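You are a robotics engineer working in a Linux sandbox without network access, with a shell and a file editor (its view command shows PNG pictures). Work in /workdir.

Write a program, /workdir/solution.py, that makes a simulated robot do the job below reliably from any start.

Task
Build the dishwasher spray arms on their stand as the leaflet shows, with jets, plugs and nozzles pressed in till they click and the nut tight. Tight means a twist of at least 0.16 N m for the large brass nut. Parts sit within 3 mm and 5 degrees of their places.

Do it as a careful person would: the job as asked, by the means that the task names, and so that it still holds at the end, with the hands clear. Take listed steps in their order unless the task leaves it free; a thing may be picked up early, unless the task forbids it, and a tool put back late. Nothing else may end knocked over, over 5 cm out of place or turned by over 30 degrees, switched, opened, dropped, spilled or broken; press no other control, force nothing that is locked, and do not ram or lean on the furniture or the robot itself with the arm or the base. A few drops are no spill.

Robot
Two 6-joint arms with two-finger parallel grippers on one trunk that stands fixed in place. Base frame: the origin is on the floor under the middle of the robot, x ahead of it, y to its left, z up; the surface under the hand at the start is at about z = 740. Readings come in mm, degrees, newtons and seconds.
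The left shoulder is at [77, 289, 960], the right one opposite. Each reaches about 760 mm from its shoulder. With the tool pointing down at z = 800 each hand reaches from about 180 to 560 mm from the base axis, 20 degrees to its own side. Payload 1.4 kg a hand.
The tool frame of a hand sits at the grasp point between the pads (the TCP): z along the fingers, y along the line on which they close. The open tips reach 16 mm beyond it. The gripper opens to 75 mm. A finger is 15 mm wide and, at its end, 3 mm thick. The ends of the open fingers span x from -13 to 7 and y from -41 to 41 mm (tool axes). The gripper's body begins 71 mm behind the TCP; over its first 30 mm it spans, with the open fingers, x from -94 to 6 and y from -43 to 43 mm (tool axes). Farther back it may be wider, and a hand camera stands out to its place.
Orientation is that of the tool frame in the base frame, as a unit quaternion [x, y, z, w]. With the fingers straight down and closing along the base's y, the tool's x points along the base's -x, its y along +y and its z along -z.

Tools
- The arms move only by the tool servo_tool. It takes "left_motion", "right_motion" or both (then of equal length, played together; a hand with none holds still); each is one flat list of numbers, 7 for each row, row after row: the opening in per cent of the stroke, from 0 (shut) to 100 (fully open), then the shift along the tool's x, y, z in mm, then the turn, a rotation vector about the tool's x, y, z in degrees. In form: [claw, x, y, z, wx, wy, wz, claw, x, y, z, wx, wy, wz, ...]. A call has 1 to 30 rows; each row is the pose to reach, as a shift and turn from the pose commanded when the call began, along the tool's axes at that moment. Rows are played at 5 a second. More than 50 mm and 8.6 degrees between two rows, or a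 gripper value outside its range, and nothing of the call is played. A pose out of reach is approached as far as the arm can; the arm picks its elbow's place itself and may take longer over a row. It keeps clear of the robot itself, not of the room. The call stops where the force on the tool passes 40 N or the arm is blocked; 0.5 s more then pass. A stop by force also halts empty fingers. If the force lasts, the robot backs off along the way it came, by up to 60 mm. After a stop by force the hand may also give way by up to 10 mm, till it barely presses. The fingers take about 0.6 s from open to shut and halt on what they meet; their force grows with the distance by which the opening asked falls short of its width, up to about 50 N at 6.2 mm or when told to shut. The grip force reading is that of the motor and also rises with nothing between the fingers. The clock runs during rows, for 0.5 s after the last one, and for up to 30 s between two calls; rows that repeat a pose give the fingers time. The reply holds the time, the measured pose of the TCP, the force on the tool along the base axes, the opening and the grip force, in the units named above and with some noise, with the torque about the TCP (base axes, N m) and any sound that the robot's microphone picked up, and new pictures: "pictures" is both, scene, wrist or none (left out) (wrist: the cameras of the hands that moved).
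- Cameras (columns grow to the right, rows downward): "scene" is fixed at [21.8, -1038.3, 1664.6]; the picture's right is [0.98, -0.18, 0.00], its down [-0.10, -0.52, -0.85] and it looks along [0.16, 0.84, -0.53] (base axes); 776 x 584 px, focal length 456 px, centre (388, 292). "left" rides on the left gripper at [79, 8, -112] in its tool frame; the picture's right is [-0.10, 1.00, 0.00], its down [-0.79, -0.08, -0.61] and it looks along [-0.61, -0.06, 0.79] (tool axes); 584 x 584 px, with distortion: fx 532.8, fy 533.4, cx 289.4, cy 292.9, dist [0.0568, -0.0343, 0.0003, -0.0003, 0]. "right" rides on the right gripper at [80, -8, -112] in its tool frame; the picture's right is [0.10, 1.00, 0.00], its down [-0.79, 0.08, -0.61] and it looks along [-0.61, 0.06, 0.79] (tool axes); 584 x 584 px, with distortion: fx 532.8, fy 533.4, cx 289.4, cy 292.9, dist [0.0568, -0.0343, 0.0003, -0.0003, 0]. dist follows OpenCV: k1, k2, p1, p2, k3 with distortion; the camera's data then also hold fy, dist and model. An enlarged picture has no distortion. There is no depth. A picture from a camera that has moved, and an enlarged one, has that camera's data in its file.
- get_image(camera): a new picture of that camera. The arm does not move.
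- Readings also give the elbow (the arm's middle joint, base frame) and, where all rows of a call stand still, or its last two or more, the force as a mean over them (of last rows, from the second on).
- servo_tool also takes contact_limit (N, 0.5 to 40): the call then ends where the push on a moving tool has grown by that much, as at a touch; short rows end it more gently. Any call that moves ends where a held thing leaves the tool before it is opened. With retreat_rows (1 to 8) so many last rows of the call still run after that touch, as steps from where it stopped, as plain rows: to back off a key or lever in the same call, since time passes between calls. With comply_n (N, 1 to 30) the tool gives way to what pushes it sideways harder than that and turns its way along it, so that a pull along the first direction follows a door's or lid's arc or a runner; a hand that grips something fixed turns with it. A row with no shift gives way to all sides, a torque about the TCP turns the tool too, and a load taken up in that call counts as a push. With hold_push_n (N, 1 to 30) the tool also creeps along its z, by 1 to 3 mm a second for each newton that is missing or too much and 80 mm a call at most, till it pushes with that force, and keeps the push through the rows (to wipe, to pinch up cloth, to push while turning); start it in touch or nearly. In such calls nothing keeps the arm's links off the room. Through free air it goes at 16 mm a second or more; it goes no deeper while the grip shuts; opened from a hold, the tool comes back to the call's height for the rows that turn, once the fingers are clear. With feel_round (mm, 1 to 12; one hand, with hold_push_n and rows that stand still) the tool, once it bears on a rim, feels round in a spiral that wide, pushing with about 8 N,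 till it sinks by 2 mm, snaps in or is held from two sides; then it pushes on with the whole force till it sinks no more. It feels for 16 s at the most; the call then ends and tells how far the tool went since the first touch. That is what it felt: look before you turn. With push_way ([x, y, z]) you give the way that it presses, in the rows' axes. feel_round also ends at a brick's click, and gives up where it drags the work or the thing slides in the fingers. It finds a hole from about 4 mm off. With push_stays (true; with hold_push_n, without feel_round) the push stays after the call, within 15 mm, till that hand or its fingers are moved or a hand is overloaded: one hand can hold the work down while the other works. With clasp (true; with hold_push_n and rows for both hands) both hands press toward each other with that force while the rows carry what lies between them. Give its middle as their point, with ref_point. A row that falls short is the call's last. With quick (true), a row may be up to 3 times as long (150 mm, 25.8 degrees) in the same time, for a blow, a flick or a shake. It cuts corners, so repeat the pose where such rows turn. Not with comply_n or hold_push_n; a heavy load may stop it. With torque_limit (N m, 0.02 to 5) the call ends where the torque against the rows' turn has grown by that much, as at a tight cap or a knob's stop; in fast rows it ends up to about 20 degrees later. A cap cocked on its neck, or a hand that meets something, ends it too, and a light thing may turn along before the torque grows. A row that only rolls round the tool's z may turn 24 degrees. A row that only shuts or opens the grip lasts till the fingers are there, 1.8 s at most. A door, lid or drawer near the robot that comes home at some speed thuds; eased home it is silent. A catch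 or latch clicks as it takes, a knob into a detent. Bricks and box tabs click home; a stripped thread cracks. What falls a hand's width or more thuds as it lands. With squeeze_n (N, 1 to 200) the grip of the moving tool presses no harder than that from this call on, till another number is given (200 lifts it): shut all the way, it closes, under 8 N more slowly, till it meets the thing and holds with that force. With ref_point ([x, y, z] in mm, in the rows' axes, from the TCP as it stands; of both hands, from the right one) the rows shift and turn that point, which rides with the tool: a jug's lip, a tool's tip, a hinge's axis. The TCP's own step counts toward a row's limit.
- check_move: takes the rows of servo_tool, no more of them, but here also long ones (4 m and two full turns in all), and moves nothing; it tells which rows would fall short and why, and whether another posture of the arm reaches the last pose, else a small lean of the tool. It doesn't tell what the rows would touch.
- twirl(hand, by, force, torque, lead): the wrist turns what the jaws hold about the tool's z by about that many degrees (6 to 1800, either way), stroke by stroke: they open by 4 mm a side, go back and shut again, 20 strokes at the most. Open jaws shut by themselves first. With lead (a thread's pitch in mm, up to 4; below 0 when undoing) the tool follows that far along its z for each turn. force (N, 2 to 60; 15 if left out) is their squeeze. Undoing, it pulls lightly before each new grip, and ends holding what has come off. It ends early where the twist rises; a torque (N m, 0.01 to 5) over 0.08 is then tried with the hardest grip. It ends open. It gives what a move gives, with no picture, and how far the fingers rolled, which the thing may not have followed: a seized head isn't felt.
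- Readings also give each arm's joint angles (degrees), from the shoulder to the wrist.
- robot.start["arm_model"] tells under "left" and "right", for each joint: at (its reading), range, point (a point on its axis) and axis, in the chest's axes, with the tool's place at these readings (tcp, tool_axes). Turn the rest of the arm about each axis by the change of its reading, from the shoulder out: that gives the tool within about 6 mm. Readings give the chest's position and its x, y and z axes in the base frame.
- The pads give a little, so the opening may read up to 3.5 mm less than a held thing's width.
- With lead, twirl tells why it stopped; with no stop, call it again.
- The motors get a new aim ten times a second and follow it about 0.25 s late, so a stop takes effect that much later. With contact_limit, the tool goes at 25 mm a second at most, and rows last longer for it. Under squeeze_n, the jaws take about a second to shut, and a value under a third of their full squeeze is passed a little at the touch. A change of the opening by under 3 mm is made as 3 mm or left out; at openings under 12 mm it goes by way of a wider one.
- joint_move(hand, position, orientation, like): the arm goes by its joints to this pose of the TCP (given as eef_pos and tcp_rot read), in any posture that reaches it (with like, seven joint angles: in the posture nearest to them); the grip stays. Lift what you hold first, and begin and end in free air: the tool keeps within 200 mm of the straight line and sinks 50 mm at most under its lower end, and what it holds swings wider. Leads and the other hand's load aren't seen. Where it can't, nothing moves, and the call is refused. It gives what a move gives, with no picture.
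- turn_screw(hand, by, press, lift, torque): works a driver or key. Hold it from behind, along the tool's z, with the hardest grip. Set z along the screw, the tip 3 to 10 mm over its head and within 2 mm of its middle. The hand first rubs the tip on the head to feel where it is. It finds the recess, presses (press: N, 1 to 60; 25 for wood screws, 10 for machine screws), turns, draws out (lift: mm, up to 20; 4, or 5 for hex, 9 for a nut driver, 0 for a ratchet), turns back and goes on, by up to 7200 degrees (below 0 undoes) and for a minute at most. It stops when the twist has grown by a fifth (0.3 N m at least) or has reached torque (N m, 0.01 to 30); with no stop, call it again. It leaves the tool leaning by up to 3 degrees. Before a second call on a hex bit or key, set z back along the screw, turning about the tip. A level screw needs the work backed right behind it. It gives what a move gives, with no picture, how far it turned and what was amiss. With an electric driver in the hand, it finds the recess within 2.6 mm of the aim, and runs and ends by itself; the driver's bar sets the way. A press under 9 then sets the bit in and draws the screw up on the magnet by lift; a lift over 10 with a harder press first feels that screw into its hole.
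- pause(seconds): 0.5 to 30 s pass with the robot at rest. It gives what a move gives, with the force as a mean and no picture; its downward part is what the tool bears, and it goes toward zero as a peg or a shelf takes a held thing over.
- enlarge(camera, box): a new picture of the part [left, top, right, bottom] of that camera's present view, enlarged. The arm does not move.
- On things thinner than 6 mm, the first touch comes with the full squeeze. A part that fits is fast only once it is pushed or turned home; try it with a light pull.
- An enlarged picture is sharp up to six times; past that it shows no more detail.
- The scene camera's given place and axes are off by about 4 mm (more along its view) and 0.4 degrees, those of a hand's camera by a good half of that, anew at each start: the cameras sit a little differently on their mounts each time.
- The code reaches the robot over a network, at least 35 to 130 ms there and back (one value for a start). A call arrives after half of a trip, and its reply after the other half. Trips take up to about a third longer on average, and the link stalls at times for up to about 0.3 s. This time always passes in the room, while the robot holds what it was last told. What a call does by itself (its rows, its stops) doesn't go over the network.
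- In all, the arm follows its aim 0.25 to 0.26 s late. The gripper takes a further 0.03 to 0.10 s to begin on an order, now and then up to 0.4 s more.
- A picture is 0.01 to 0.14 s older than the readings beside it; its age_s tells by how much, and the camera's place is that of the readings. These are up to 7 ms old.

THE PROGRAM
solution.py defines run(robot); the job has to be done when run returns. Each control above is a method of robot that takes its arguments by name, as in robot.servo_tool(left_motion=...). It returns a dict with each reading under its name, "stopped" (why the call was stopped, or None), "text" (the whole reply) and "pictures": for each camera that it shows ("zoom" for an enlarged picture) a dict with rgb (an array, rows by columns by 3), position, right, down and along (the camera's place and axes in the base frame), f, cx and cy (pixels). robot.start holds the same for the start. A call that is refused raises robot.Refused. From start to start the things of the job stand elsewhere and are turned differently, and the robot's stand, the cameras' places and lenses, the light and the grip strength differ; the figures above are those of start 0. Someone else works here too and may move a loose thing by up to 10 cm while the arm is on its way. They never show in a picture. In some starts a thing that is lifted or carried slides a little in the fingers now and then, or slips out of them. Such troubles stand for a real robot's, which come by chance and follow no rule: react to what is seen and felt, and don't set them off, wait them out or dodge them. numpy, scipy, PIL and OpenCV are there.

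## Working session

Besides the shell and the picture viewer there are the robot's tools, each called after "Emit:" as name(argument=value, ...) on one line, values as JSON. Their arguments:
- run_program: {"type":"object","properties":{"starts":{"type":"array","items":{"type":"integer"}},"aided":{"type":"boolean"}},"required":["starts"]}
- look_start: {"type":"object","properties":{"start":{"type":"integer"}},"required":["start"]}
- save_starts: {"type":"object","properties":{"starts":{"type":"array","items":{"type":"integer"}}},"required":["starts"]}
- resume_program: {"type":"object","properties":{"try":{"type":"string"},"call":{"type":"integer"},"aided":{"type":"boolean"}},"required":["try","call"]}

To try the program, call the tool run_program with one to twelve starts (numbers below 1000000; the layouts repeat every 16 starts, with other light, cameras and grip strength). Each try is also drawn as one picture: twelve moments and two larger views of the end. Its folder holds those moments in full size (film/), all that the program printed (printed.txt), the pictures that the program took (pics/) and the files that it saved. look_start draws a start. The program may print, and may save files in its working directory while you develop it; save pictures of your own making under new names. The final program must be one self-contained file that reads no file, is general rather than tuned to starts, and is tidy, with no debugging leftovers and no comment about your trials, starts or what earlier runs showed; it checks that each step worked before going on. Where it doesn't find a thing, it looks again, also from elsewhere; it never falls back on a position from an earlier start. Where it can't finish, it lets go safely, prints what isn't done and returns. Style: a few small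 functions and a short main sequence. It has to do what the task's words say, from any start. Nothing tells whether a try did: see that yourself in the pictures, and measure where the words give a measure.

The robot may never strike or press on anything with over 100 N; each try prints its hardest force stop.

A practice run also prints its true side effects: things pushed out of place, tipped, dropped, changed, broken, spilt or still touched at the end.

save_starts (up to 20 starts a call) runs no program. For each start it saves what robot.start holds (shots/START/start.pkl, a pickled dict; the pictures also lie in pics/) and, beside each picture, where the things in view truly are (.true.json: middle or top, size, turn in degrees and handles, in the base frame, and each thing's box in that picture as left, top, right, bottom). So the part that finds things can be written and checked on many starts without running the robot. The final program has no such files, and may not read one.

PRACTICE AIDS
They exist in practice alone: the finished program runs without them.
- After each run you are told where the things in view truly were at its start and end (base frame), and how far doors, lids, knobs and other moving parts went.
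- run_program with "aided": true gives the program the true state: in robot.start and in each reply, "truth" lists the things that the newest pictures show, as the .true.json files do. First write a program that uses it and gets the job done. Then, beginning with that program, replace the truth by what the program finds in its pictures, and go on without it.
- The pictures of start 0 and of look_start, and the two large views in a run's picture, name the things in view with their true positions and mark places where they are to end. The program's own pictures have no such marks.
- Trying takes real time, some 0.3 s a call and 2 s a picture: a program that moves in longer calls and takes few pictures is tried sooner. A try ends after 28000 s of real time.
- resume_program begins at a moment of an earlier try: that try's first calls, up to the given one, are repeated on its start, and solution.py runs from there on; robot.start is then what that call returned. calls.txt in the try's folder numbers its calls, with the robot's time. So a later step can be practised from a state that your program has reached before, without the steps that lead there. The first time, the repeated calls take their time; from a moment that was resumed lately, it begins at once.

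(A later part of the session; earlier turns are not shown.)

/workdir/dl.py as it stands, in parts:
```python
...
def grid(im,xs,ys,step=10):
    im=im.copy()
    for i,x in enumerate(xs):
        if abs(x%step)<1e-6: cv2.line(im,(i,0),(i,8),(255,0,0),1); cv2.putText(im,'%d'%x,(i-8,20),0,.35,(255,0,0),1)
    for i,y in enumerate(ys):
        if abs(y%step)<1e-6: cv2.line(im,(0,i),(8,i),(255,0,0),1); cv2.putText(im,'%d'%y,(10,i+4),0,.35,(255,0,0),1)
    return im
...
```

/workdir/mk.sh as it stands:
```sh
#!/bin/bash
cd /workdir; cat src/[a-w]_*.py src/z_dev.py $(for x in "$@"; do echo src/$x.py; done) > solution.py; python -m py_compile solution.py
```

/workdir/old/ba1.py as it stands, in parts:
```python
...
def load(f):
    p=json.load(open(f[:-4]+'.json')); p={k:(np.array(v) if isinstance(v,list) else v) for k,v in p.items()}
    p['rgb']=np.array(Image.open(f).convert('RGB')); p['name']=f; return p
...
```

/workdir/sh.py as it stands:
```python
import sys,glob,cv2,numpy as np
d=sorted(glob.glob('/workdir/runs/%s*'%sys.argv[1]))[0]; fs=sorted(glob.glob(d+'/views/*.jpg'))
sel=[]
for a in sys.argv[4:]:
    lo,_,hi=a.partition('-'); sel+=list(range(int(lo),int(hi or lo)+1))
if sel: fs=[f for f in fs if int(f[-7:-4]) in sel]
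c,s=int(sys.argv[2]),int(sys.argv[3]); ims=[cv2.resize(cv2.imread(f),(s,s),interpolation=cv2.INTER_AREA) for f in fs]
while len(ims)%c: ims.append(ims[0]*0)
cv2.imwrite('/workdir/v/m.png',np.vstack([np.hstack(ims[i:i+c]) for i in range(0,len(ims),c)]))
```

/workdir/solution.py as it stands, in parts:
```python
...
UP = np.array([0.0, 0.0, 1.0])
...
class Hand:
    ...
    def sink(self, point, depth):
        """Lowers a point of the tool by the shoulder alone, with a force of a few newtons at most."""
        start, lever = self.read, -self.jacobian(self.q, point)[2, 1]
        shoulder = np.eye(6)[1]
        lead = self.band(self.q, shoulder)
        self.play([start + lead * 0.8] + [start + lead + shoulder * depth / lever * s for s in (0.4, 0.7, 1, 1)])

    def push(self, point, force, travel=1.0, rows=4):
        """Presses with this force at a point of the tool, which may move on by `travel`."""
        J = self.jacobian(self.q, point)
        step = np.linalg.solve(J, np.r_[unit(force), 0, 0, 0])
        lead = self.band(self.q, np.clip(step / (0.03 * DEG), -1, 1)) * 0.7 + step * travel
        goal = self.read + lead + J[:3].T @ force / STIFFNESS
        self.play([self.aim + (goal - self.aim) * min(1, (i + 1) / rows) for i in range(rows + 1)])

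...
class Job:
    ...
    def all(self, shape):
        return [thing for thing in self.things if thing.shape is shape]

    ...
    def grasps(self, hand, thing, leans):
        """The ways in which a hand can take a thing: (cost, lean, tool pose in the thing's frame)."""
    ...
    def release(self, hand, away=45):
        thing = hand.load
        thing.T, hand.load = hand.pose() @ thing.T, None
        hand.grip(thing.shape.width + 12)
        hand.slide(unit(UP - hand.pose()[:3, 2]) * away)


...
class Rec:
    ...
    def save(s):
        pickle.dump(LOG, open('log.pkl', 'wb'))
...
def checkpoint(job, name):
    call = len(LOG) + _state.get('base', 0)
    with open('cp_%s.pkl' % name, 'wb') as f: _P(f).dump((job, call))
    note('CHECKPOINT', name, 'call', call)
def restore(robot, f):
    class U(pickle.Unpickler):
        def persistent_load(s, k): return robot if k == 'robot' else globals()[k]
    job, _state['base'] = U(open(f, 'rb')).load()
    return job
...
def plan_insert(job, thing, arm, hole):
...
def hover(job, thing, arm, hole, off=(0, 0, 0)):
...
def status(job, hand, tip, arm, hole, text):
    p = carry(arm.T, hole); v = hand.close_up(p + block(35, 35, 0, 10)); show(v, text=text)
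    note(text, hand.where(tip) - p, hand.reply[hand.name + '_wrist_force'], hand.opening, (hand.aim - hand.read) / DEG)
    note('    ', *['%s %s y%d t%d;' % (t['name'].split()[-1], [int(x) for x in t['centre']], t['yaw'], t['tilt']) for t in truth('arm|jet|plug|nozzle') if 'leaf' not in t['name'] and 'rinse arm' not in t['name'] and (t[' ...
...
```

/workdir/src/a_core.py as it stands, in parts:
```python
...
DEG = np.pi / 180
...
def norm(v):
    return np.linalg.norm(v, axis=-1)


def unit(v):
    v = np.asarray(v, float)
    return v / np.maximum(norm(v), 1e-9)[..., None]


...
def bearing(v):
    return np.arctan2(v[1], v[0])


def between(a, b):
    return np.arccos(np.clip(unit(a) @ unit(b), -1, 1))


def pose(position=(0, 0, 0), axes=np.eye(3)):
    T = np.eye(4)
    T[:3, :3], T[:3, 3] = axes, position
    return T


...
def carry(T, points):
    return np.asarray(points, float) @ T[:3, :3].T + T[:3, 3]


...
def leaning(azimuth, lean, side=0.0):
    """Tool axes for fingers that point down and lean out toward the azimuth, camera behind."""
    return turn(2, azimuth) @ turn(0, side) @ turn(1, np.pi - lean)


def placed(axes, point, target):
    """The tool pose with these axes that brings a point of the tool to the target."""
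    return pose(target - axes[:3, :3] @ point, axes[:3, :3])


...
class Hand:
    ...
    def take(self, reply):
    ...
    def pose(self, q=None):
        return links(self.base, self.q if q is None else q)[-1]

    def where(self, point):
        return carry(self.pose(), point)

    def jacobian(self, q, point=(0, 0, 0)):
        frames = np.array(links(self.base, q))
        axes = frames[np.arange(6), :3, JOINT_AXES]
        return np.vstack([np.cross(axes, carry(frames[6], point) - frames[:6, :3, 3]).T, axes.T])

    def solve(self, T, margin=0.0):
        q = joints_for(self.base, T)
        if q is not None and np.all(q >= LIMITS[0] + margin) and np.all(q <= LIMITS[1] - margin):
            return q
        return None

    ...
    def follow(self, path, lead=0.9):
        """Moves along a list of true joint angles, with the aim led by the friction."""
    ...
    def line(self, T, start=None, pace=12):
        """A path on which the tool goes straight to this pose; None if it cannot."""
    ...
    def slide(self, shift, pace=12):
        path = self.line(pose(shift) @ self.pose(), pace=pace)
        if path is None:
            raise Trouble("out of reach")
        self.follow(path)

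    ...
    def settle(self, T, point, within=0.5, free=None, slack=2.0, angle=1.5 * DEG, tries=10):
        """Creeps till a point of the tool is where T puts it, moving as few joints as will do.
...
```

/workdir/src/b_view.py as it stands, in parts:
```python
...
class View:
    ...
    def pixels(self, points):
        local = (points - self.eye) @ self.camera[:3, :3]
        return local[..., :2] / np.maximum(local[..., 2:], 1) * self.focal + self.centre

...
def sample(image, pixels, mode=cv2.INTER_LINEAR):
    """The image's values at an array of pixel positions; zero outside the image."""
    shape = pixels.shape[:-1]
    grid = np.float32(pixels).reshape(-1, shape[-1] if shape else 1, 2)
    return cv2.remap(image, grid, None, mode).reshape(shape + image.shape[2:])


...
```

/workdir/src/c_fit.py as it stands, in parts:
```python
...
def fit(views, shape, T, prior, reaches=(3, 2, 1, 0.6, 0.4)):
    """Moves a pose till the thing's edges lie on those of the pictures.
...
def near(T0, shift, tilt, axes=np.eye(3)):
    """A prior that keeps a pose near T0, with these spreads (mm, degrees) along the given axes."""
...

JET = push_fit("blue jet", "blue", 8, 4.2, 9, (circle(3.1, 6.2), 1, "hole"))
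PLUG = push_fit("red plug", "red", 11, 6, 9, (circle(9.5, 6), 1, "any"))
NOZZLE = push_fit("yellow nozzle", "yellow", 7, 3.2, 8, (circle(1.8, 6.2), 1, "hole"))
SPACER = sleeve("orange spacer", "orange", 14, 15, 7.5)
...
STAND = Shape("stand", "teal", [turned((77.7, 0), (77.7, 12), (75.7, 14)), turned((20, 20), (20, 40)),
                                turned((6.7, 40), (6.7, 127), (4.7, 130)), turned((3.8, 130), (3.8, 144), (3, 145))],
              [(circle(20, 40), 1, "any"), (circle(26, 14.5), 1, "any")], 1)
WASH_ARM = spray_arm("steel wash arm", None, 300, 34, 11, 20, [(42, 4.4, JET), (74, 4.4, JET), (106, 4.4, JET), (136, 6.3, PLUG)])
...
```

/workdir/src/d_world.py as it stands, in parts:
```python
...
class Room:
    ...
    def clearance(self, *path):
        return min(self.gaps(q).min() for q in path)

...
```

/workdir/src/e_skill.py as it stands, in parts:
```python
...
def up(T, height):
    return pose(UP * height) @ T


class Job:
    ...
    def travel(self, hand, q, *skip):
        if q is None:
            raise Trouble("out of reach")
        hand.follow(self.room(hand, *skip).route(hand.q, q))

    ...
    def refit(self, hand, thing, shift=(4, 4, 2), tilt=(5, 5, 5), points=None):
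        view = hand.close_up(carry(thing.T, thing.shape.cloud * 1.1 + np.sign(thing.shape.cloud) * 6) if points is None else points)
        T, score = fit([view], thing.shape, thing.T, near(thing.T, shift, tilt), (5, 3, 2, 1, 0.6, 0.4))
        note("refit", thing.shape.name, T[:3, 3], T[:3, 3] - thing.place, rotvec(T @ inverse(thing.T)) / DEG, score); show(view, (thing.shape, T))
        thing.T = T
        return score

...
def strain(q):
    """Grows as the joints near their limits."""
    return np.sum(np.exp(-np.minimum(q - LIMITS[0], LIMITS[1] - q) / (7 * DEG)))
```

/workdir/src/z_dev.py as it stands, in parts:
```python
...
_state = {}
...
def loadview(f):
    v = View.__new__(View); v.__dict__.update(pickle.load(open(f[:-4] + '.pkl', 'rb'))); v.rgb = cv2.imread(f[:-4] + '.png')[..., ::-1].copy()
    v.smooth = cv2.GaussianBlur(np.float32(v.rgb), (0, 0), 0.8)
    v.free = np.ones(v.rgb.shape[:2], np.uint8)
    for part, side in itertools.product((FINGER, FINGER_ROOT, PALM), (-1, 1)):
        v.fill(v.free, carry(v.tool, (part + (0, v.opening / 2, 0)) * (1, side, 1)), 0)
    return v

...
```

View /workdir/v/m.png

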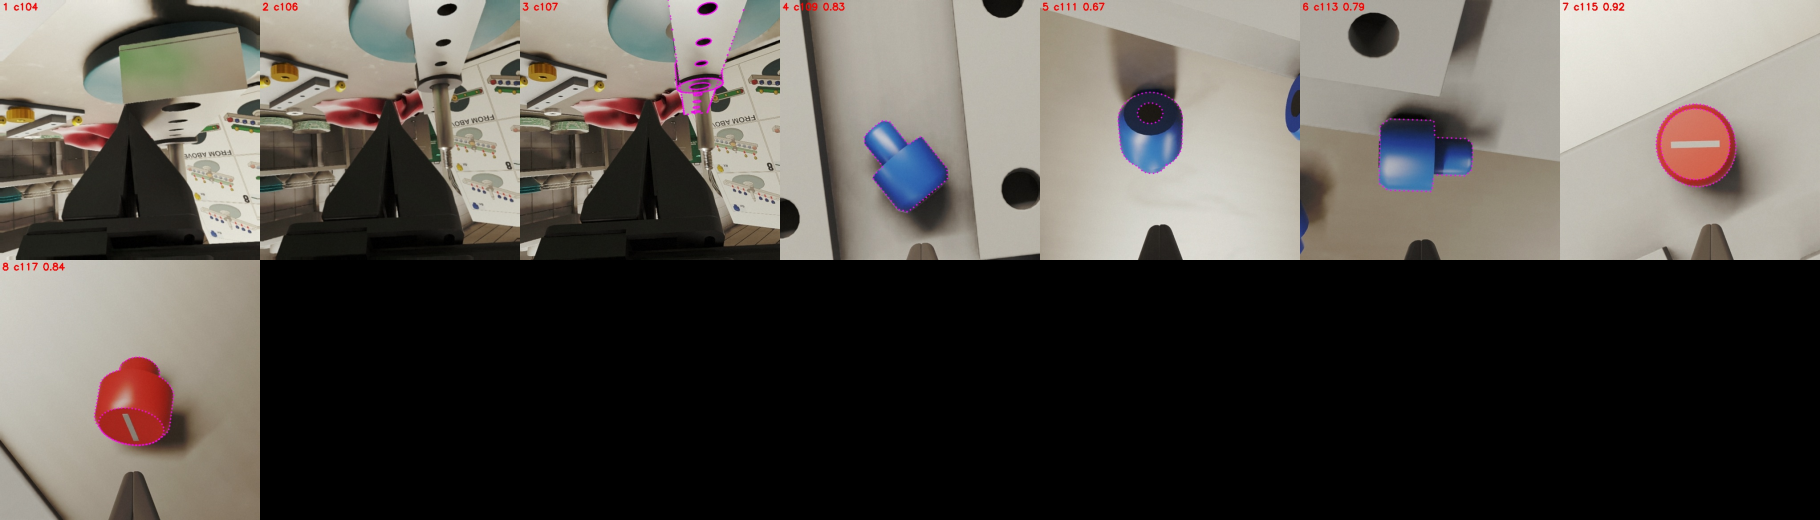

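```bash
cd /workdir; cat >> dl.py <<'E'
def views(run,*ns):
    d=sorted(glob.glob('/workdir/runs/%s*'%run))[0]
    return [loadview(d+'/views/%03d.png'%n) for n in ns]
def rectify(v,T,ext,res=30):
    "image on the plane through the thing's axis that faces the camera"
    z=T[:3,2]; s=unit(np.cross(z,T[:3,3]-v.eye)); xs=(np.arange(-ext*res,ext*res)/res).round(4)
    return grid(sample(v.rgb,v.pixels(T[:3,3]+xs[None,:,None]*s+xs[:,None,None]*z),cv2.INTER_CUBIC),xs,xs,2)
E
cat > t.py <<'E'
exec(open('dl.py').read())
ims=[]
for v,z in zip(views('013',4,6,8),(756,756,None)):
    T=v.tag[0][1].copy()
    if z: T[:3,3]=v.eye+(T[:3,3]-v.eye)*(z-.7-v.eye[2])/(T[2,3]-v.eye[2])
    print(T[:3,3],between(T[:3,2],v.eye-T[:3,3])/DEG)
    ims.append(rectify(v,T,18,16))
cv2.imwrite('v/m.png',np.hstack(ims)[...,::-1])
E
python t.py
```

```text
[499.41 273.03 755.3 ] 86.65093769909979
[567.  287.9 755.3] 87.78151126827761
[334.84 201.66 752.47] 55.91642989904003
```

View /workdir/v/m.png

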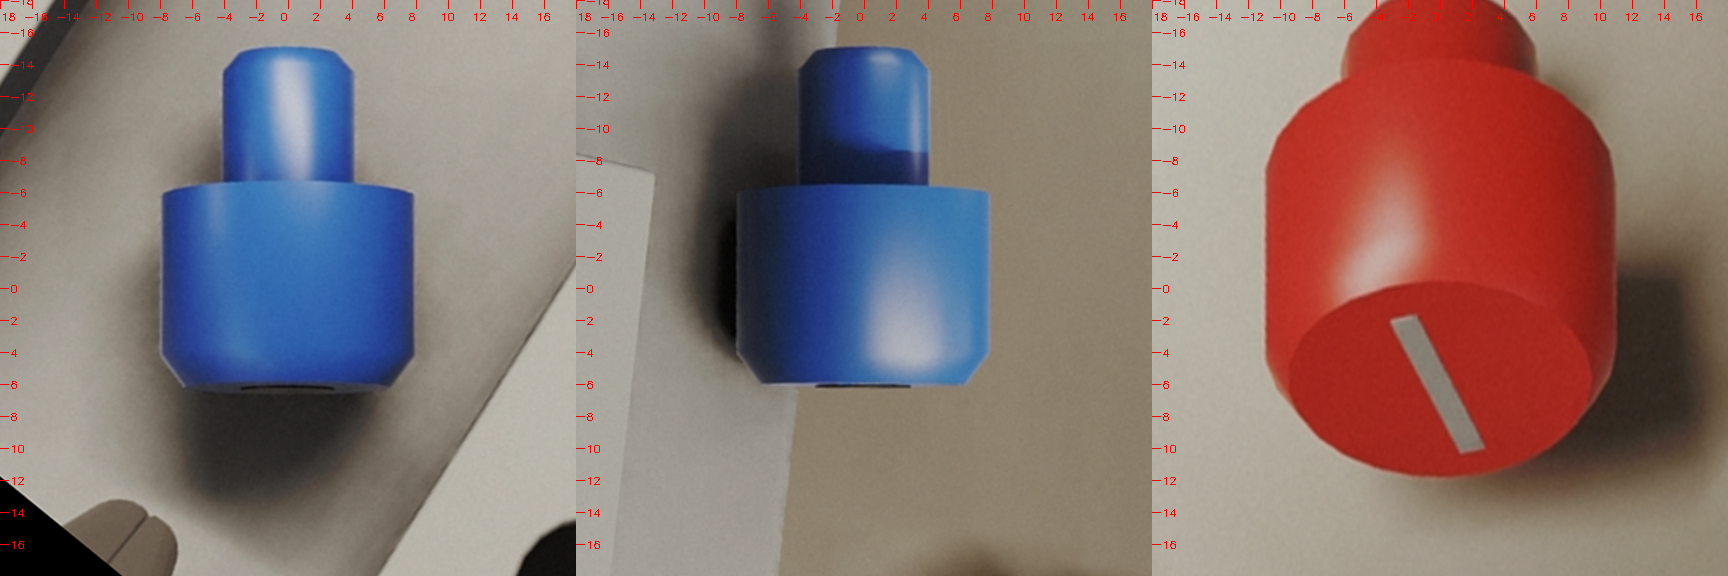

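```bash
cd /workdir; sed -i 's/"blue", 8, 4.2, 9, (circle(3.1, 6.2)/"blue", 7.88, 4.04, 9, (circle(3, 6.2)/; s/"red", 11, 6, 9/"red", 10.92, 6, 9/; s/"yellow", 7, 3.2, 8/"yellow", 6.9, 3.05, 8/' src/c_fit.py
cat > t.py <<'E'
exec(open('dl.py').read())
for v in views('013',4,5,6,7,8):
    T=v.tag[0][1]; sh=JET if 'jet' in v.tag[0][0] else PLUG
    T,s=fit([v],sh,T,near(T,(5,5,5),(9,9,9))); print(T[:3,3],T[:3,2],s)
E
python t.py
cat > src/x7.py <<'E'
def run(robot):
    rb = Rec(robot, 1200)
    try:
        job = restore(rb, '/workdir/runs/013_start0/cp_a.pkl'); L, R = job.hands
        arm = job.all(WASH_ARM)[0]; stand = job.all(STAND)[0]
        for j, z in zip(job.all(JET), (755.5, 747.5, 755.5)): j.T[2, 3] = z
        jet = job.all(JET)[-1]; hole = np.array([74., 0, 7])
        hand, tip = hover(job, jet, arm, hole); checkpoint(job, 'hover')
        hand.sink(tip, 9); status(job, hand, tip, arm, hole, 'sink')
        for F in (5, 10, 15, 20):
            hand.push(tip, -UP * F); status(job, hand, tip, arm, hole, 'push %d' % F)
        job.release(hand); status(job, hand, tip, arm, hole, 'released')
    except Exception as e:
        import traceback; note(traceback.format_exc()[-700:])
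    finally:
        rb.save()
E
./mk.sh x4 x5 x6 x7; cat > t.py <<'E'
exec(open('solution.py').read())
def note(*a): print(*a)
job=restore(None,'runs/013_start0/cp_a.pkl'); L=job.hands[0]; arm = job.all(WASH_ARM)[0]
for j, z in zip(job.all(JET), (755.5, 747.5, 755.5)): j.T[2, 3] = z
for j in job.all(JET)+job.all(PLUG):
    print([(round(float(w[0]),2),w[1]) for w in job.grasps(L,j,range(-90,50,10))][:12])
    try: plan_insert(job,j,arm,np.array([74.,0,7]))
    except IndexError: pass
E
python t.py
```

```text
[499.58 272.75 751.62] [-0.47  0.88 -0.04] 0.6911381318423686
[596.75 257.32 745.98] [-0.94 -0.35  0.01] 0.7378436103005382
[568.55 288.1  753.45] [ 0.08 -1.   -0.01] 0.7991142888489945
[432.64 155.41 762.47] [ 0.02 -0.    1.  ] 0.956988888315114
[334.85 201.7  752.95] [0.66 0.57 0.5 ] 0.88998354523853
[]
plans []
[(0.51, -60), (0.59, -50), (0.6, -70), (0.92, -70), (1.03, -60), (1.03, -60), (1.05, -50), (1.14, -50)]
plans [(2.09, 'left', -50), (2.45, 'left', -55), (2.53, 'left', -45), (2.98, 'left', -60)]
[(1.7, -90), (1.85, -80)]
plans []
[(0.02, 10), (0.02, 10), (0.02, 10), (0.02, 10), (0.02, 10), (0.02, 10), (0.02, 20), (0.02, 0), (0.02, 20), (0.02, 10), (0.02, 0), (0.02, 0)]
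plans [(0.94, 'left', -30), (0.97, 'left', -25), (0.99, 'left', -35), (1.07, 'left', -20), (1.8, 'left', -40)]
[(0.03, 40), (0.09, -90), (0.11, 40), (0.12, 30), (0.13, -90), (0.14, 40), (0.15, -80), (0.16, 30), (0.16, -80), (0.2, -70), (0.29, -60), (0.3, -70)]
plans [(2.05, 'left', -50), (2.36, 'left', -55), (2.92, 'left', -60)]
```

```bash
cd /workdir; sed -i 's/job.all(JET)\[-1\]/job.all(JET)[1]/; s/for j, z in zip(job.all(JET), (755.5, 747.5, 755.5)): j.T\[2, 3\] = z/job.all(JET)[1].T[:3, 3] = (595.2, 256.8, 747.5)/' src/x7.py; ./mk.sh x4 x5 x6 x7
```

```text
(no output)
```

Emit:
resume_program(try="013_start0", call=117, aided=true)

```text
start 0: the program ran to its end; ended at 261 s after 52 calls; force stops 0; side effects: none; picture: runs/014_start0/film.png
truly, at the start (base frame, mm): spray arm stand middle [532.0, -80.0, 812.0], turned 69.0 degrees; white bearing ring middle [462.0, -483.0, 745.0], turned -6.0 degrees; steel wash arm middle [388.0, -60.0, 765.0], turned -90.0 degrees; orange spacer middle [407.0, -417.0, 763.0], turned 139.0 degrees; green rinse arm middle [325.0, -60.0, 762.0], turned -90.0 degrees; white bearing ring middle [596.0, -492.0, 745.0], turned -46.0 degrees; blue wash jet middle [502.0, 267.0, 756.0], turned -151.0 degrees; red end plug middle [433.0, 153.0, 758.0], turned -26.0 degrees; red end plug middle [332.0, 195.0, 750.0], turned 69.0 degrees; yellow rinse nozzle middle [335.0, -339.0, 747.0], turned 101.0 degrees; yellow rinse nozzle middle [359.0, -438.0, 747.0], turned 58.0 degrees; yellow rinse nozzle middle [562.0, -270.0, 755.0], turned -163.0 degrees; yellow rinse nozzle middle [463.0, -312.0, 755.0], turned 164.0 degrees; large brass nut middle [471.0, -257.0, 755.0], turned 147.0 degrees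; arm rest board middle [358.0, -60.0, 747.0], turned -90.0 degrees; wash jet board middle [471.0, 233.0, 750.0], turned -93.0 degrees
truly, at the end (base frame, mm): spray arm stand middle [532.0, -80.0, 812.0], turned 69.0 degrees; steel wash arm middle [533.0, -80.0, 801.0], turned 150.0 degrees; orange spacer middle [407.0, -417.0, 763.0], turned 139.0 degrees; green rinse arm middle [325.0, -60.0, 762.0], turned -90.0 degrees; white bearing ring middle [596.0, -492.0, 745.0], turned -46.0 degrees; blue wash jet middle [469.0, -44.0, 814.0], turned 10.0 degrees; blue wash jet middle [468.0, 311.0, 756.0], turned -156.0 degrees; blue wash jet middle [401.0, 307.0, 756.0], turned -170.0 degrees; blue wash jet middle [368.0, 296.0, 748.0], turned -42.0 degrees; blue wash jet middle [566.0, 290.0, 756.0], turned -176.0 degrees; yellow rinse nozzle middle [335.0, -339.0, 747.0], turned 101.0 degrees; yellow rinse nozzle middle [359.0, -438.0, 747.0], turned 58.0 degrees; yellow rinse nozzle middle [562.0, -270.0, 755.0], turned -163.0 degrees; yellow rinse nozzle middle [463.0, -312.0, 755.0], turned 164.0 degrees; large brass nut middle [471.0, -257.0, 755.0], turned 147.0 degrees; arm rest board middle [358.0, -60.0, 747.0], turned -90.0 degrees
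```

```bash
cd /workdir; cat runs/014_start0/notes.txt | cut -c1-200; python sh.py 014 5 340
```

```text
[0 60s] plans [(2.08, 'left', -50), (2.44, 'left', -55), (2.5, 'left', -45), (2.98, 'left', -60)]
[2 68s] refit blue jet [596.25 257.49 746.15] [ 1.05  0.69 -1.35] [-3.33 -0.87 -0.07] 0.69
[4 72s] lands [-0.58 -0.47  2.05]
[8 75s] settled 0.81 0.7 [-0.8  -0.12 -0.02]
[9 77s] gripped 14.3 [-0.66 -0.02  0.03] [ 1.67  0.   11.41]
[11 81s] load blue jet [-0.04 -0.46 12.21] [ 1.67  0.   11.41] [-0.03 -5.48 -0.03] 0.34
[11 81s] TRUTH washjet [597, 257, 784] y112 t90; washjet [468, 311, 756] y-156 t90; washjet [502, 267, 756] y-151 t90; washjet [401, 307, 756] y-170 t90; washjet [368, 296, 748] y-42 t90; washjet [566
[14 100s] load blue jet [ 0.75 -0.49 12.58] [-0.04 -0.46 12.21] [0.2  7.48 0.21] 0.67
[15 102s] refit steel wash arm [531.77 -78.75 799.94] [-1.47  0.27 -0.51] [-0.49  0.04 -0.07] 0.66
[25 117s] settle 0.16 [-0.15  0.24 -0.96]
[26 119s] load blue jet [ 0.47 -0.51 13.09] [ 0.75 -0.49 12.58] [0.04 0.32 0.01] 0.66
[27 121s] refit steel wash arm [531.69 -79.08 801.12] [-0.08 -0.33  1.17] [-0.88 -0.39 -0.34] 0.57
[37 137s] settle 0.17 [-0.15  0.25 -0.96]
[38 138s] load blue jet [ 0.73 -0.49 12.63] [ 0.47 -0.51 13.09] [ 0.06 -0.16  0.01] 0.67
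[39 140s] refit steel wash arm [531.86 -79.21 801.54] [ 0.17 -0.13  0.42] [-0.67 -0.12 -0.09] 0.58
[39 140s] tip rel hole [ 0.42 -1.77  3.07] axis [-0.08 -0.07  0.99]
[39 140s] TRUTH washarm [532, -80, 801] y147 t0; washjet [469, -42, 821] y10 t5; washjet [468, 311, 756] y-156 t90; washjet [502, 267, 756] y-151 t90; washjet [401, 307, 756] y-170 t90; washjet [368, 
[39 140s] CHECKPOINT hover call 156
[41 145s] sink [-0.17 -0.7  -1.72] [-1.5, 4.2, 3.3] 14.3 [-0.05  2.02  0.07  0.11 -0.22  0.03]
[41 145s]      stand [532, -80, 812] y69 t0; arm [532, -80, 801] y148 t2; jet [468, -41, 816] y10 t5;
[43 149s] push 5 [-0.9  -1.49 -7.05] [0.3, 0.0, 4.8] 14.3 [ 0.05  2.88  0.58  0.45 -4.07 -0.02]
[43 149s]      stand [532, -80, 812] y69 t0; arm [532, -80, 802] y149 t4; jet [468, -42, 812] y10 t5;
[45 153s] push 10 [ -1.65  -2.1  -11.9 ] [-1.1, 3.7, 10.7] 14.3 [ 0.06  4.45  1.67  0.74 -9.32  0.04]
[45 153s]      stand [532, -80, 812] y69 t0; arm [532, -80, 802] y149 t5; jet [468, -42, 809] y10 t5;
[47 159s] push 15 [ -2.37  -2.52 -13.95] [-1.5, 1.3, 16.8] 14.3 [  0.05   6.52   2.46   1.08 -14.23   0.07]
[47 159s]      stand [532, -80, 812] y69 t0; arm [532, -80, 802] y149 t5; jet [468, -42, 809] y10 t5;
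[49 164s] push 20 [ -3.31  -2.33 -15.85] [-3.0, 4.6, 23.1] 14.3 [  0.11   8.17   3.27   1.74 -19.46   0.29]
[49 164s]      stand [532, -80, 812] y69 t0; arm [532, -80, 802] y149 t5; jet [468, -42, 808] y10 t5;
[52 173s] released [-19.65  -6.38  25.91] [1.0, 0.8, -2.4] 28.3 [-0.51 -1.99 -1.62  1.69  0.14 -0.94]
[52 173s]      stand [532, -80, 812] y69 t0; arm [533, -80, 801] y150 t0; jet [469, -44, 814] y10 t10;
```

View /workdir/v/m.png

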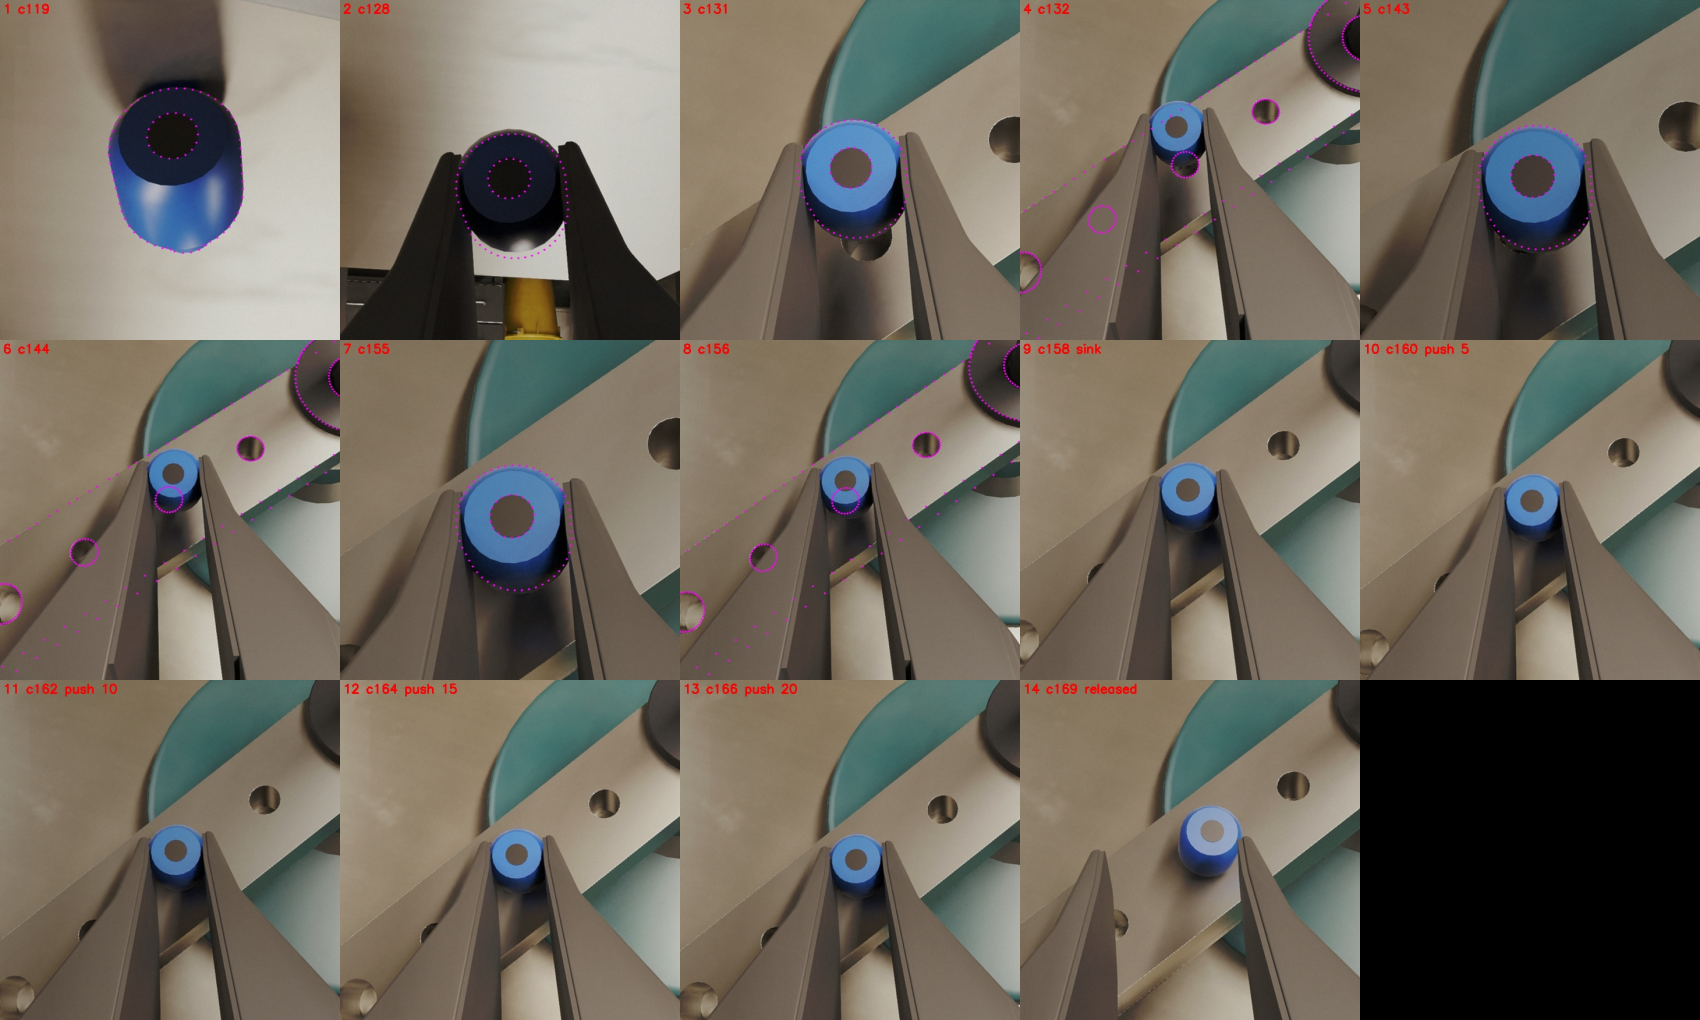

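```bash
cd /workdir; cat >> src/x6.py <<'E'
END = np.array([2.0, 0, 15.0])
def presser(job, hand, point, *skip):
    room = job.room(hand, *skip, gap=0); best = []
    for az, lean in itertools.product(range(-90, 91, 15), range(-20, 50, 10)):
        T = placed(leaning(bearing(point - hand.base) + az * DEG, lean * DEG), END, point)
        qs = [hand.solve(up(T, h), 8 * DEG) for h in (0, 25)]
        if all(q is not None for q in qs) and room.clearance(*qs) > 5:
            best.append((strain(qs[0]) + norm(hand.jacobian(qs[0], END)[2, 3:]) / 100, az, lean, T))
    b = min(best, key=lambda b: b[0]); note('presser', b[:3]); return b[3]
E
cat > src/x7.py <<'E'
def run(robot):
    rb = Rec(robot, 1200)
    try:
        job = restore(rb, '/workdir/runs/014_start0/cp_hover.pkl'); L, R = job.hands; hand = L; _state['base'] = 169
        arm = job.all(WASH_ARM)[0]; stand = job.all(STAND)[0]; jet = L.load; L.load = None
        L.take(rb.start); L.aim = L.read + np.array([-0.51, -1.99, -1.62, 1.69, 0.14, -0.94]) * DEG
        hole = np.array([74., 0, 7]); jet.T = pose(carry(arm.T, hole) + UP * 10.5)
        job.refit(hand, arm, (2, 2, 1.5), (0.7, 0.7, 5)); jet.T = pose(carry(arm.T, hole) + UP * 10.5)
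        job.refit(hand, jet, (2, 2, 2), (8, 8, 8))
        top = carry(jet.T, UP * 6)
        T = presser(job, hand, top, jet); hand.gap = 0
        job.travel(hand, hand.solve(up(T, 25))); hand.follow(hand.line(up(T, 5))); hand.settle(up(T, 4), END, 0.7, UP, 1.5)
        status(job, hand, END, arm, hole, 'over'); checkpoint(job, 'over')
        hand.sink(END, 5); status(job, hand, END, arm, hole, 'sink')
        for F in (4, 8, 12, 16, 20, 25, 30):
            hand.push(END, -UP * F); status(job, hand, END, arm, hole, 'push %d' % F)
            if hand.sounds: note('SOUND', hand.sounds); break
        hand.push(END, -UP * 1); hand.slide(UP * 30); status(job, hand, END, arm, hole, 'released')
        hole = np.array([145., 0, 7]); top = carry(arm.T, hole)
        T = presser(job, hand, top, arm)
        job.travel(hand, hand.solve(up(T, 25))); hand.follow(hand.line(up(T, 5))); hand.settle(up(T, 4), END, 0.7, UP, 1.5)
        hand.sink(END, 15); status(job, hand, END, arm, hole, 'sink')
        for F in (4, 8, 12, 16, 20, 25, 30):
            hand.push(END, -UP * F); status(job, hand, END, arm, hole, 'push %d' % F)
            if (hand.where(END) - top)[2] < -32: break
        hand.push(END, -UP * 1); hand.slide(UP * 50); status(job, hand, END, arm, hole, 'released')
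    except Exception as e:
        import traceback; note(traceback.format_exc()[-700:])
    finally:
        rb.save()
E
./mk.sh x4 x5 x6 x7; python - <<'E'
import pickle,numpy as np
L=pickle.load(open('/workdir/runs/014_start0/log.pkl','rb'))
for i in (13,15,16,17,18,20,24,36): print(i,L[i][2]['left_joint angles'],L[i][2]['left_eef_pos'])
E
```

```text
Traceback (most recent call last):
  File "<stdin>", line 3, in <module>
KeyError: 'left_joint angles'
```

Emit:
resume_program(try="014_start0", call=169, aided=true)

```text
start 0: the program ran to its end; ended at 282 s after 18 calls; force stops 0; side effects: sa jet0 is still touched; picture: runs/015_start0/film.png
truly, at the start (base frame, mm): spray arm stand middle [532.0, -80.0, 812.0], turned 69.0 degrees; white bearing ring middle [462.0, -483.0, 745.0], turned -6.0 degrees; steel wash arm middle [388.0, -60.0, 765.0], turned -90.0 degrees; orange spacer middle [407.0, -417.0, 763.0], turned 139.0 degrees; green rinse arm middle [325.0, -60.0, 762.0], turned -90.0 degrees; white bearing ring middle [596.0, -492.0, 745.0], turned -46.0 degrees; blue wash jet middle [502.0, 267.0, 756.0], turned -151.0 degrees; red end plug middle [433.0, 153.0, 758.0], turned -26.0 degrees; red end plug middle [332.0, 195.0, 750.0], turned 69.0 degrees; yellow rinse nozzle middle [335.0, -339.0, 747.0], turned 101.0 degrees; yellow rinse nozzle middle [359.0, -438.0, 747.0], turned 58.0 degrees; yellow rinse nozzle middle [562.0, -270.0, 755.0], turned -163.0 degrees; yellow rinse nozzle middle [463.0, -312.0, 755.0], turned 164.0 degrees; large brass nut middle [471.0, -257.0, 755.0], turned 147.0 degrees; arm rest board middle [358.0, -60.0, 747.0], turned -90.0 degrees; wash jet board middle [471.0, 233.0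, 750.0], turned -93.0 degrees
truly, at the end (base frame, mm): spray arm stand middle [532.0, -80.0, 812.0], turned 69.0 degrees; white bearing ring middle [532.0, -80.0, 785.0], turned -132.0 degrees; steel wash arm middle [532.0, -80.0, 802.0], turned 150.0 degrees; orange spacer middle [407.0, -417.0, 763.0], turned 139.0 degrees; green rinse arm middle [325.0, -60.0, 762.0], turned -90.0 degrees; white bearing ring middle [596.0, -492.0, 745.0], turned -46.0 degrees; blue wash jet middle [468.0, -44.0, 809.0], turned 10.0 degrees; red end plug middle [433.0, 153.0, 758.0], turned -26.0 degrees; red end plug middle [332.0, 195.0, 750.0], turned 69.0 degrees; yellow rinse nozzle middle [335.0, -339.0, 747.0], turned 101.0 degrees; yellow rinse nozzle middle [359.0, -438.0, 747.0], turned 58.0 degrees; yellow rinse nozzle middle [562.0, -270.0, 755.0], turned -163.0 degrees; yellow rinse nozzle middle [463.0, -312.0, 755.0], turned 164.0 degrees; large brass nut middle [471.0, -257.0, 755.0], turned 147.0 degrees; arm rest board middle [358.0, -60.0, 747.0], turned -90.0 degrees; spray arm leaflet middle [755.0, 11.0, 873.0], turned -88.0 degrees
truly, parts that move: brown carton back bottom flap turns from 90 (shut) to 0 (open) degrees: 0 at the start, 0 to 0 on the way, 0 at the end
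```

```bash
cd /workdir; cat runs/015_start0/notes.txt | cut -c1-170; python sh.py 015 7 240
```

```text
[1 98s] refit steel wash arm [533.8  -78.94 799.07] [ 1.94  0.28 -2.47] [1.06 1.37 3.51] 0.65
[2 100s] refit blue jet [470.4  -43.57 818.87] [ 0.04 -2.55  1.39] [9.65 1.48 2.54] 0.55
[2 100s] presser (np.float64(0.7655208623207026), -45, 30)
[5 111s] over [ 0.97 -4.4  23.28] [2.3, -0.6, 2.4] 0.0 [ 0.09  1.68  0.73 -0.84  1.15  0.07]
[5 111s]      stand [532, -80, 812] y69 t0; arm [533, -80, 801] y150 t0; jet [469, -44, 814] y10 t10;
[5 111s] CHECKPOINT over call 174
[7 116s] sink [ 0.18 -4.54 20.88] [-3.6, 2.4, 2.3] 0.0 [ 0.09  2.02  0.05 -0.01  0.11 -0.  ]
[7 116s]      stand [532, -80, 812] y69 t0; arm [533, -80, 801] y150 t1; jet [469, -44, 813] y10 t9;
[9 121s] push 4 [-0.78 -3.83 17.71] [-1.3, 0.9, 5.1] 0.0 [ 0.08  2.45  1.64  0.19  0.77 -0.02]
[9 121s]      stand [532, -80, 812] y69 t0; arm [532, -80, 802] y149 t4; jet [468, -43, 810] y10 t9;
[11 126s] push 8 [-1.46 -3.32 15.79] [-2.3, 1.7, 9.0] 0.0 [0.09 4.17 2.43 1.55 1.51 0.02]
[11 126s]      stand [532, -80, 812] y69 t0; arm [532, -80, 802] y149 t5; jet [468, -43, 810] y10 t9;
[13 131s] push 12 [-2.21 -2.94 13.3 ] [0.1, -0.1, 15.3] 0.0 [0.06 5.79 3.04 3.09 2.45 0.  ]
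[13 131s]      stand [532, -80, 812] y69 t0; arm [532, -80, 802] y149 t5; jet [468, -43, 809] y10 t10;
[15 136s] push 16 [-2.73 -2.82 12.08] [0.7, 1.3, 18.2] 0.0 [ 0.02  7.13  4.29  3.96  3.26 -0.01]
[15 136s]      stand [532, -80, 812] y69 t0; arm [532, -80, 802] y149 t5; jet [468, -44, 809] y10 t10;
[17 140s] push 20 [-3.51 -2.61 12.21] [-6.1, 3.2, 23.3] 0.0 [0.03 8.45 5.47 4.69 4.17 0.05]
[17 140s]      stand [532, -80, 812] y69 t0; arm [532, -80, 802] y150 t5; jet [468, -44, 809] y10 t11;
[18 144s] STOP stopped in row 5 (left hand): the arm was blocked (hand on something outside); the commanded pose is now the measured one
[18 144s] TEXT stops so far: 1
[18 144s] TEXT stopped in row 5 (left hand): the arm was blocked (hand on something outside); the commanded pose is now the measured one
[18 144s] Traceback (most recent call last):
  File "solution.py", line 1107, in run
    hand.push(END, -UP * F); status(job, hand, END, arm, hole, 'push %d' % F)
    ~~~~~~~~~^^^^^^^^^^^^^^
  File "solution.py", line 319, in push
    self.play([self.aim + (goal - self.aim) * min(1, (i + 1) / rows) for i in range(rows + 1)])
    ~~~~~~~~~^^^^^^^^^^^^^^^^^^^^^^^^^^^^^^^^^^^^^^^^^^^^^^^^^^^^^^^^^^^^^^^^^^^^^^^^^^^^^^^^^^
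  File "solution.py", line 228, in play
    raise Trouble(f"the {self.name} arm was stopped: {reply['stopped']}")
<run_path>.Trouble: the left arm was stopped: stopped in row 5 (left hand): the arm was blocked (hand on something outside); the commanded pose is now the measured one
```

View /workdir/v/m.png

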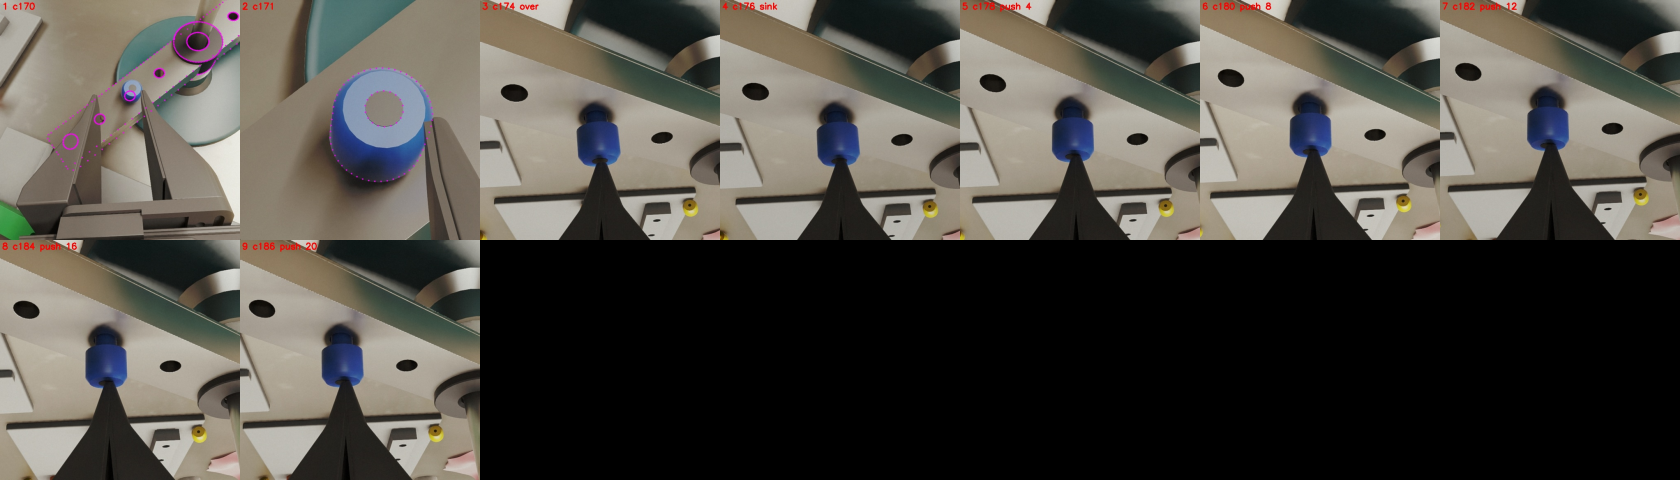

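```bash
cd /workdir; python - <<'E'
import pickle,numpy as np
L=pickle.load(open('/workdir/runs/014_start0/log.pkl','rb'))
for i in (12,15,16,17,18,20,24,36,39,41,43,45,47): print(i,L[i][2].get('left_joint angles'),L[i][2].get('left_eef_pos'),L[i][2].get('left_moment'))
L=pickle.load(open('/workdir/runs/015_start0/log.pkl','rb'))
print(L[-1][2]['text'])
E
cat > t.py <<'E'
exec(open('solution.py').read())
job=restore(None,'runs/014_start0/cp_hover.pkl'); L=job.hands[0]; arm = job.all(WASH_ARM)[0]; jet=L.load
print(L.q/DEG,L.offsets/DEG); print(L.pose()); print(jet.T); print(arm.T)
E
python t.py
python sh.py 014 3 584 7 13 14
```

```text
12 [59.2, 63.7, 0.0, 63.6, 46.6, 147.4, -100.1] [461.2, -53.4, 850.4] [-0.06, 0.09, -0.02]
15 [59.2, 63.9, 0.0, 63.6, 46.6, 146.6, -100.0] [460.8, -53.7, 846.4] [0.13, -0.06, 0.02]
16 [59.2, 64.1, 0.0, 63.5, 45.9, 146.1, -100.0] [461.0, -55.4, 844.5] [0.13, 0.01, 0.02]
17 [59.2, 64.3, 0.0, 63.6, 45.4, 145.8, -100.0] [460.9, -55.9, 842.1] [0.12, -0.05, -0.02]
18 [59.1, 64.1, 0.0, 63.6, 45.1, 145.9, -99.9] [461.8, -55.8, 843.0] [0.05, 0.11, -0.07]
20 [59.1, 64.1, 0.0, 63.6, 45.2, 146.0, -98.0] [461.1, -54.4, 843.8] [0.0, 0.12, -0.05]
24 [59.1, 63.9, 0.0, 63.6, 45.2, 146.0, -98.4] [461.7, -54.8, 844.8] [0.08, 0.08, -0.08]
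36 [59.2, 64.2, 0.0, 63.6, 46.1, 146.0, -101.5] [460.7, -55.6, 842.0] [-0.03, 0.0, 0.02]
39 [59.1, 65.1, 0.0, 63.5, 45.9, 146.2, -101.5] [460.8, -53.9, 836.1] [0.02, 0.08, -0.03]
41 [59.2, 65.3, 0.0, 63.8, 45.1, 145.4, -101.6] [459.8, -55.3, 830.7] [0.08, -0.07, 0.03]
43 [59.3, 65.8, 0.0, 63.8, 44.6, 145.1, -101.6] [458.8, -56.1, 825.8] [0.12, -0.03, 0.01]
45 [59.3, 65.9, 0.0, 63.9, 44.5, 144.8, -101.6] [458.5, -56.2, 824.0] [0.09, -0.08, 0.03]
47 [59.4, 66.2, 0.0, 63.8, 44.5, 145.0, -101.4] [457.6, -56.3, 822.1] [0.05, -0.03, -0.05]
time_s: 281.9
left_eef_pos: [471.6, -46.0, 836.4]
left_tcp_rot: [0.665, 0.707, -0.157, 0.182]
left_wrist_force: [-1.1, 0.2, 5.3]
left_moment: [0.02, -0.09, -0.03]
left_opening: 0.0
left_gripper_force: 36.0
left_joint angles: [37.2, 54.4, 0.0, 58.5, 47.2, 70.1, -45.8]
left_elbow: [247.0, 157.9, 1114.1]
right_eef_pos: [237.3, -450.6, 999.6]
right_tcp_rot: [0.256, 0.966, -0.022, 0.034]
right_wrist_force: [-1.4, -0.4, -0.8]
right_moment: [-0.01, -0.02, -0.01]
right_opening: 51.5
right_gripper_force: 0.0
right_joint angles: [-38.2, -3.2, 0.0, 102.7, 75.9, 90.7, -8.6]
right_elbow: [64.0, -303.1, 1224.0]
left joints allow a turn about the tool's z of: [70.0, -170.0]
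chest position: [-0.4, 0.0, 960.0]
chest axes: [[1.0, 0.0, 0.0002], [0.0, 1.0, 0.0], [-0.0002, 0.0, 1.0]]
stops so far: 1
stopped in row 5 (left hand): the arm was blocked (hand on something outside); the commanded pose is now the measured one
[-58.62  65.3  -26.8   44.78  52.85 100.66] [ 0.36  0.38 -0.08 -1.33 -2.74 -0.87]
[[  0.55   0.42   0.72 460.66]
 [  0.23  -0.91   0.35 -45.3 ]
 [  0.8   -0.03  -0.6  832.17]
 [  0.     0.     0.     1.  ]]
[[ 0.68 -0.05  0.73  0.73]
 [-0.08 -1.    0.   -0.49]
 [ 0.73 -0.06 -0.68 12.63]
 [ 0.    0.    0.    1.  ]]
[[ -0.83  -0.56  -0.   531.86]
 [  0.56  -0.83   0.03 -79.21]
 [ -0.02   0.02   1.   801.54]
 [  0.     0.     0.     1.  ]]
```

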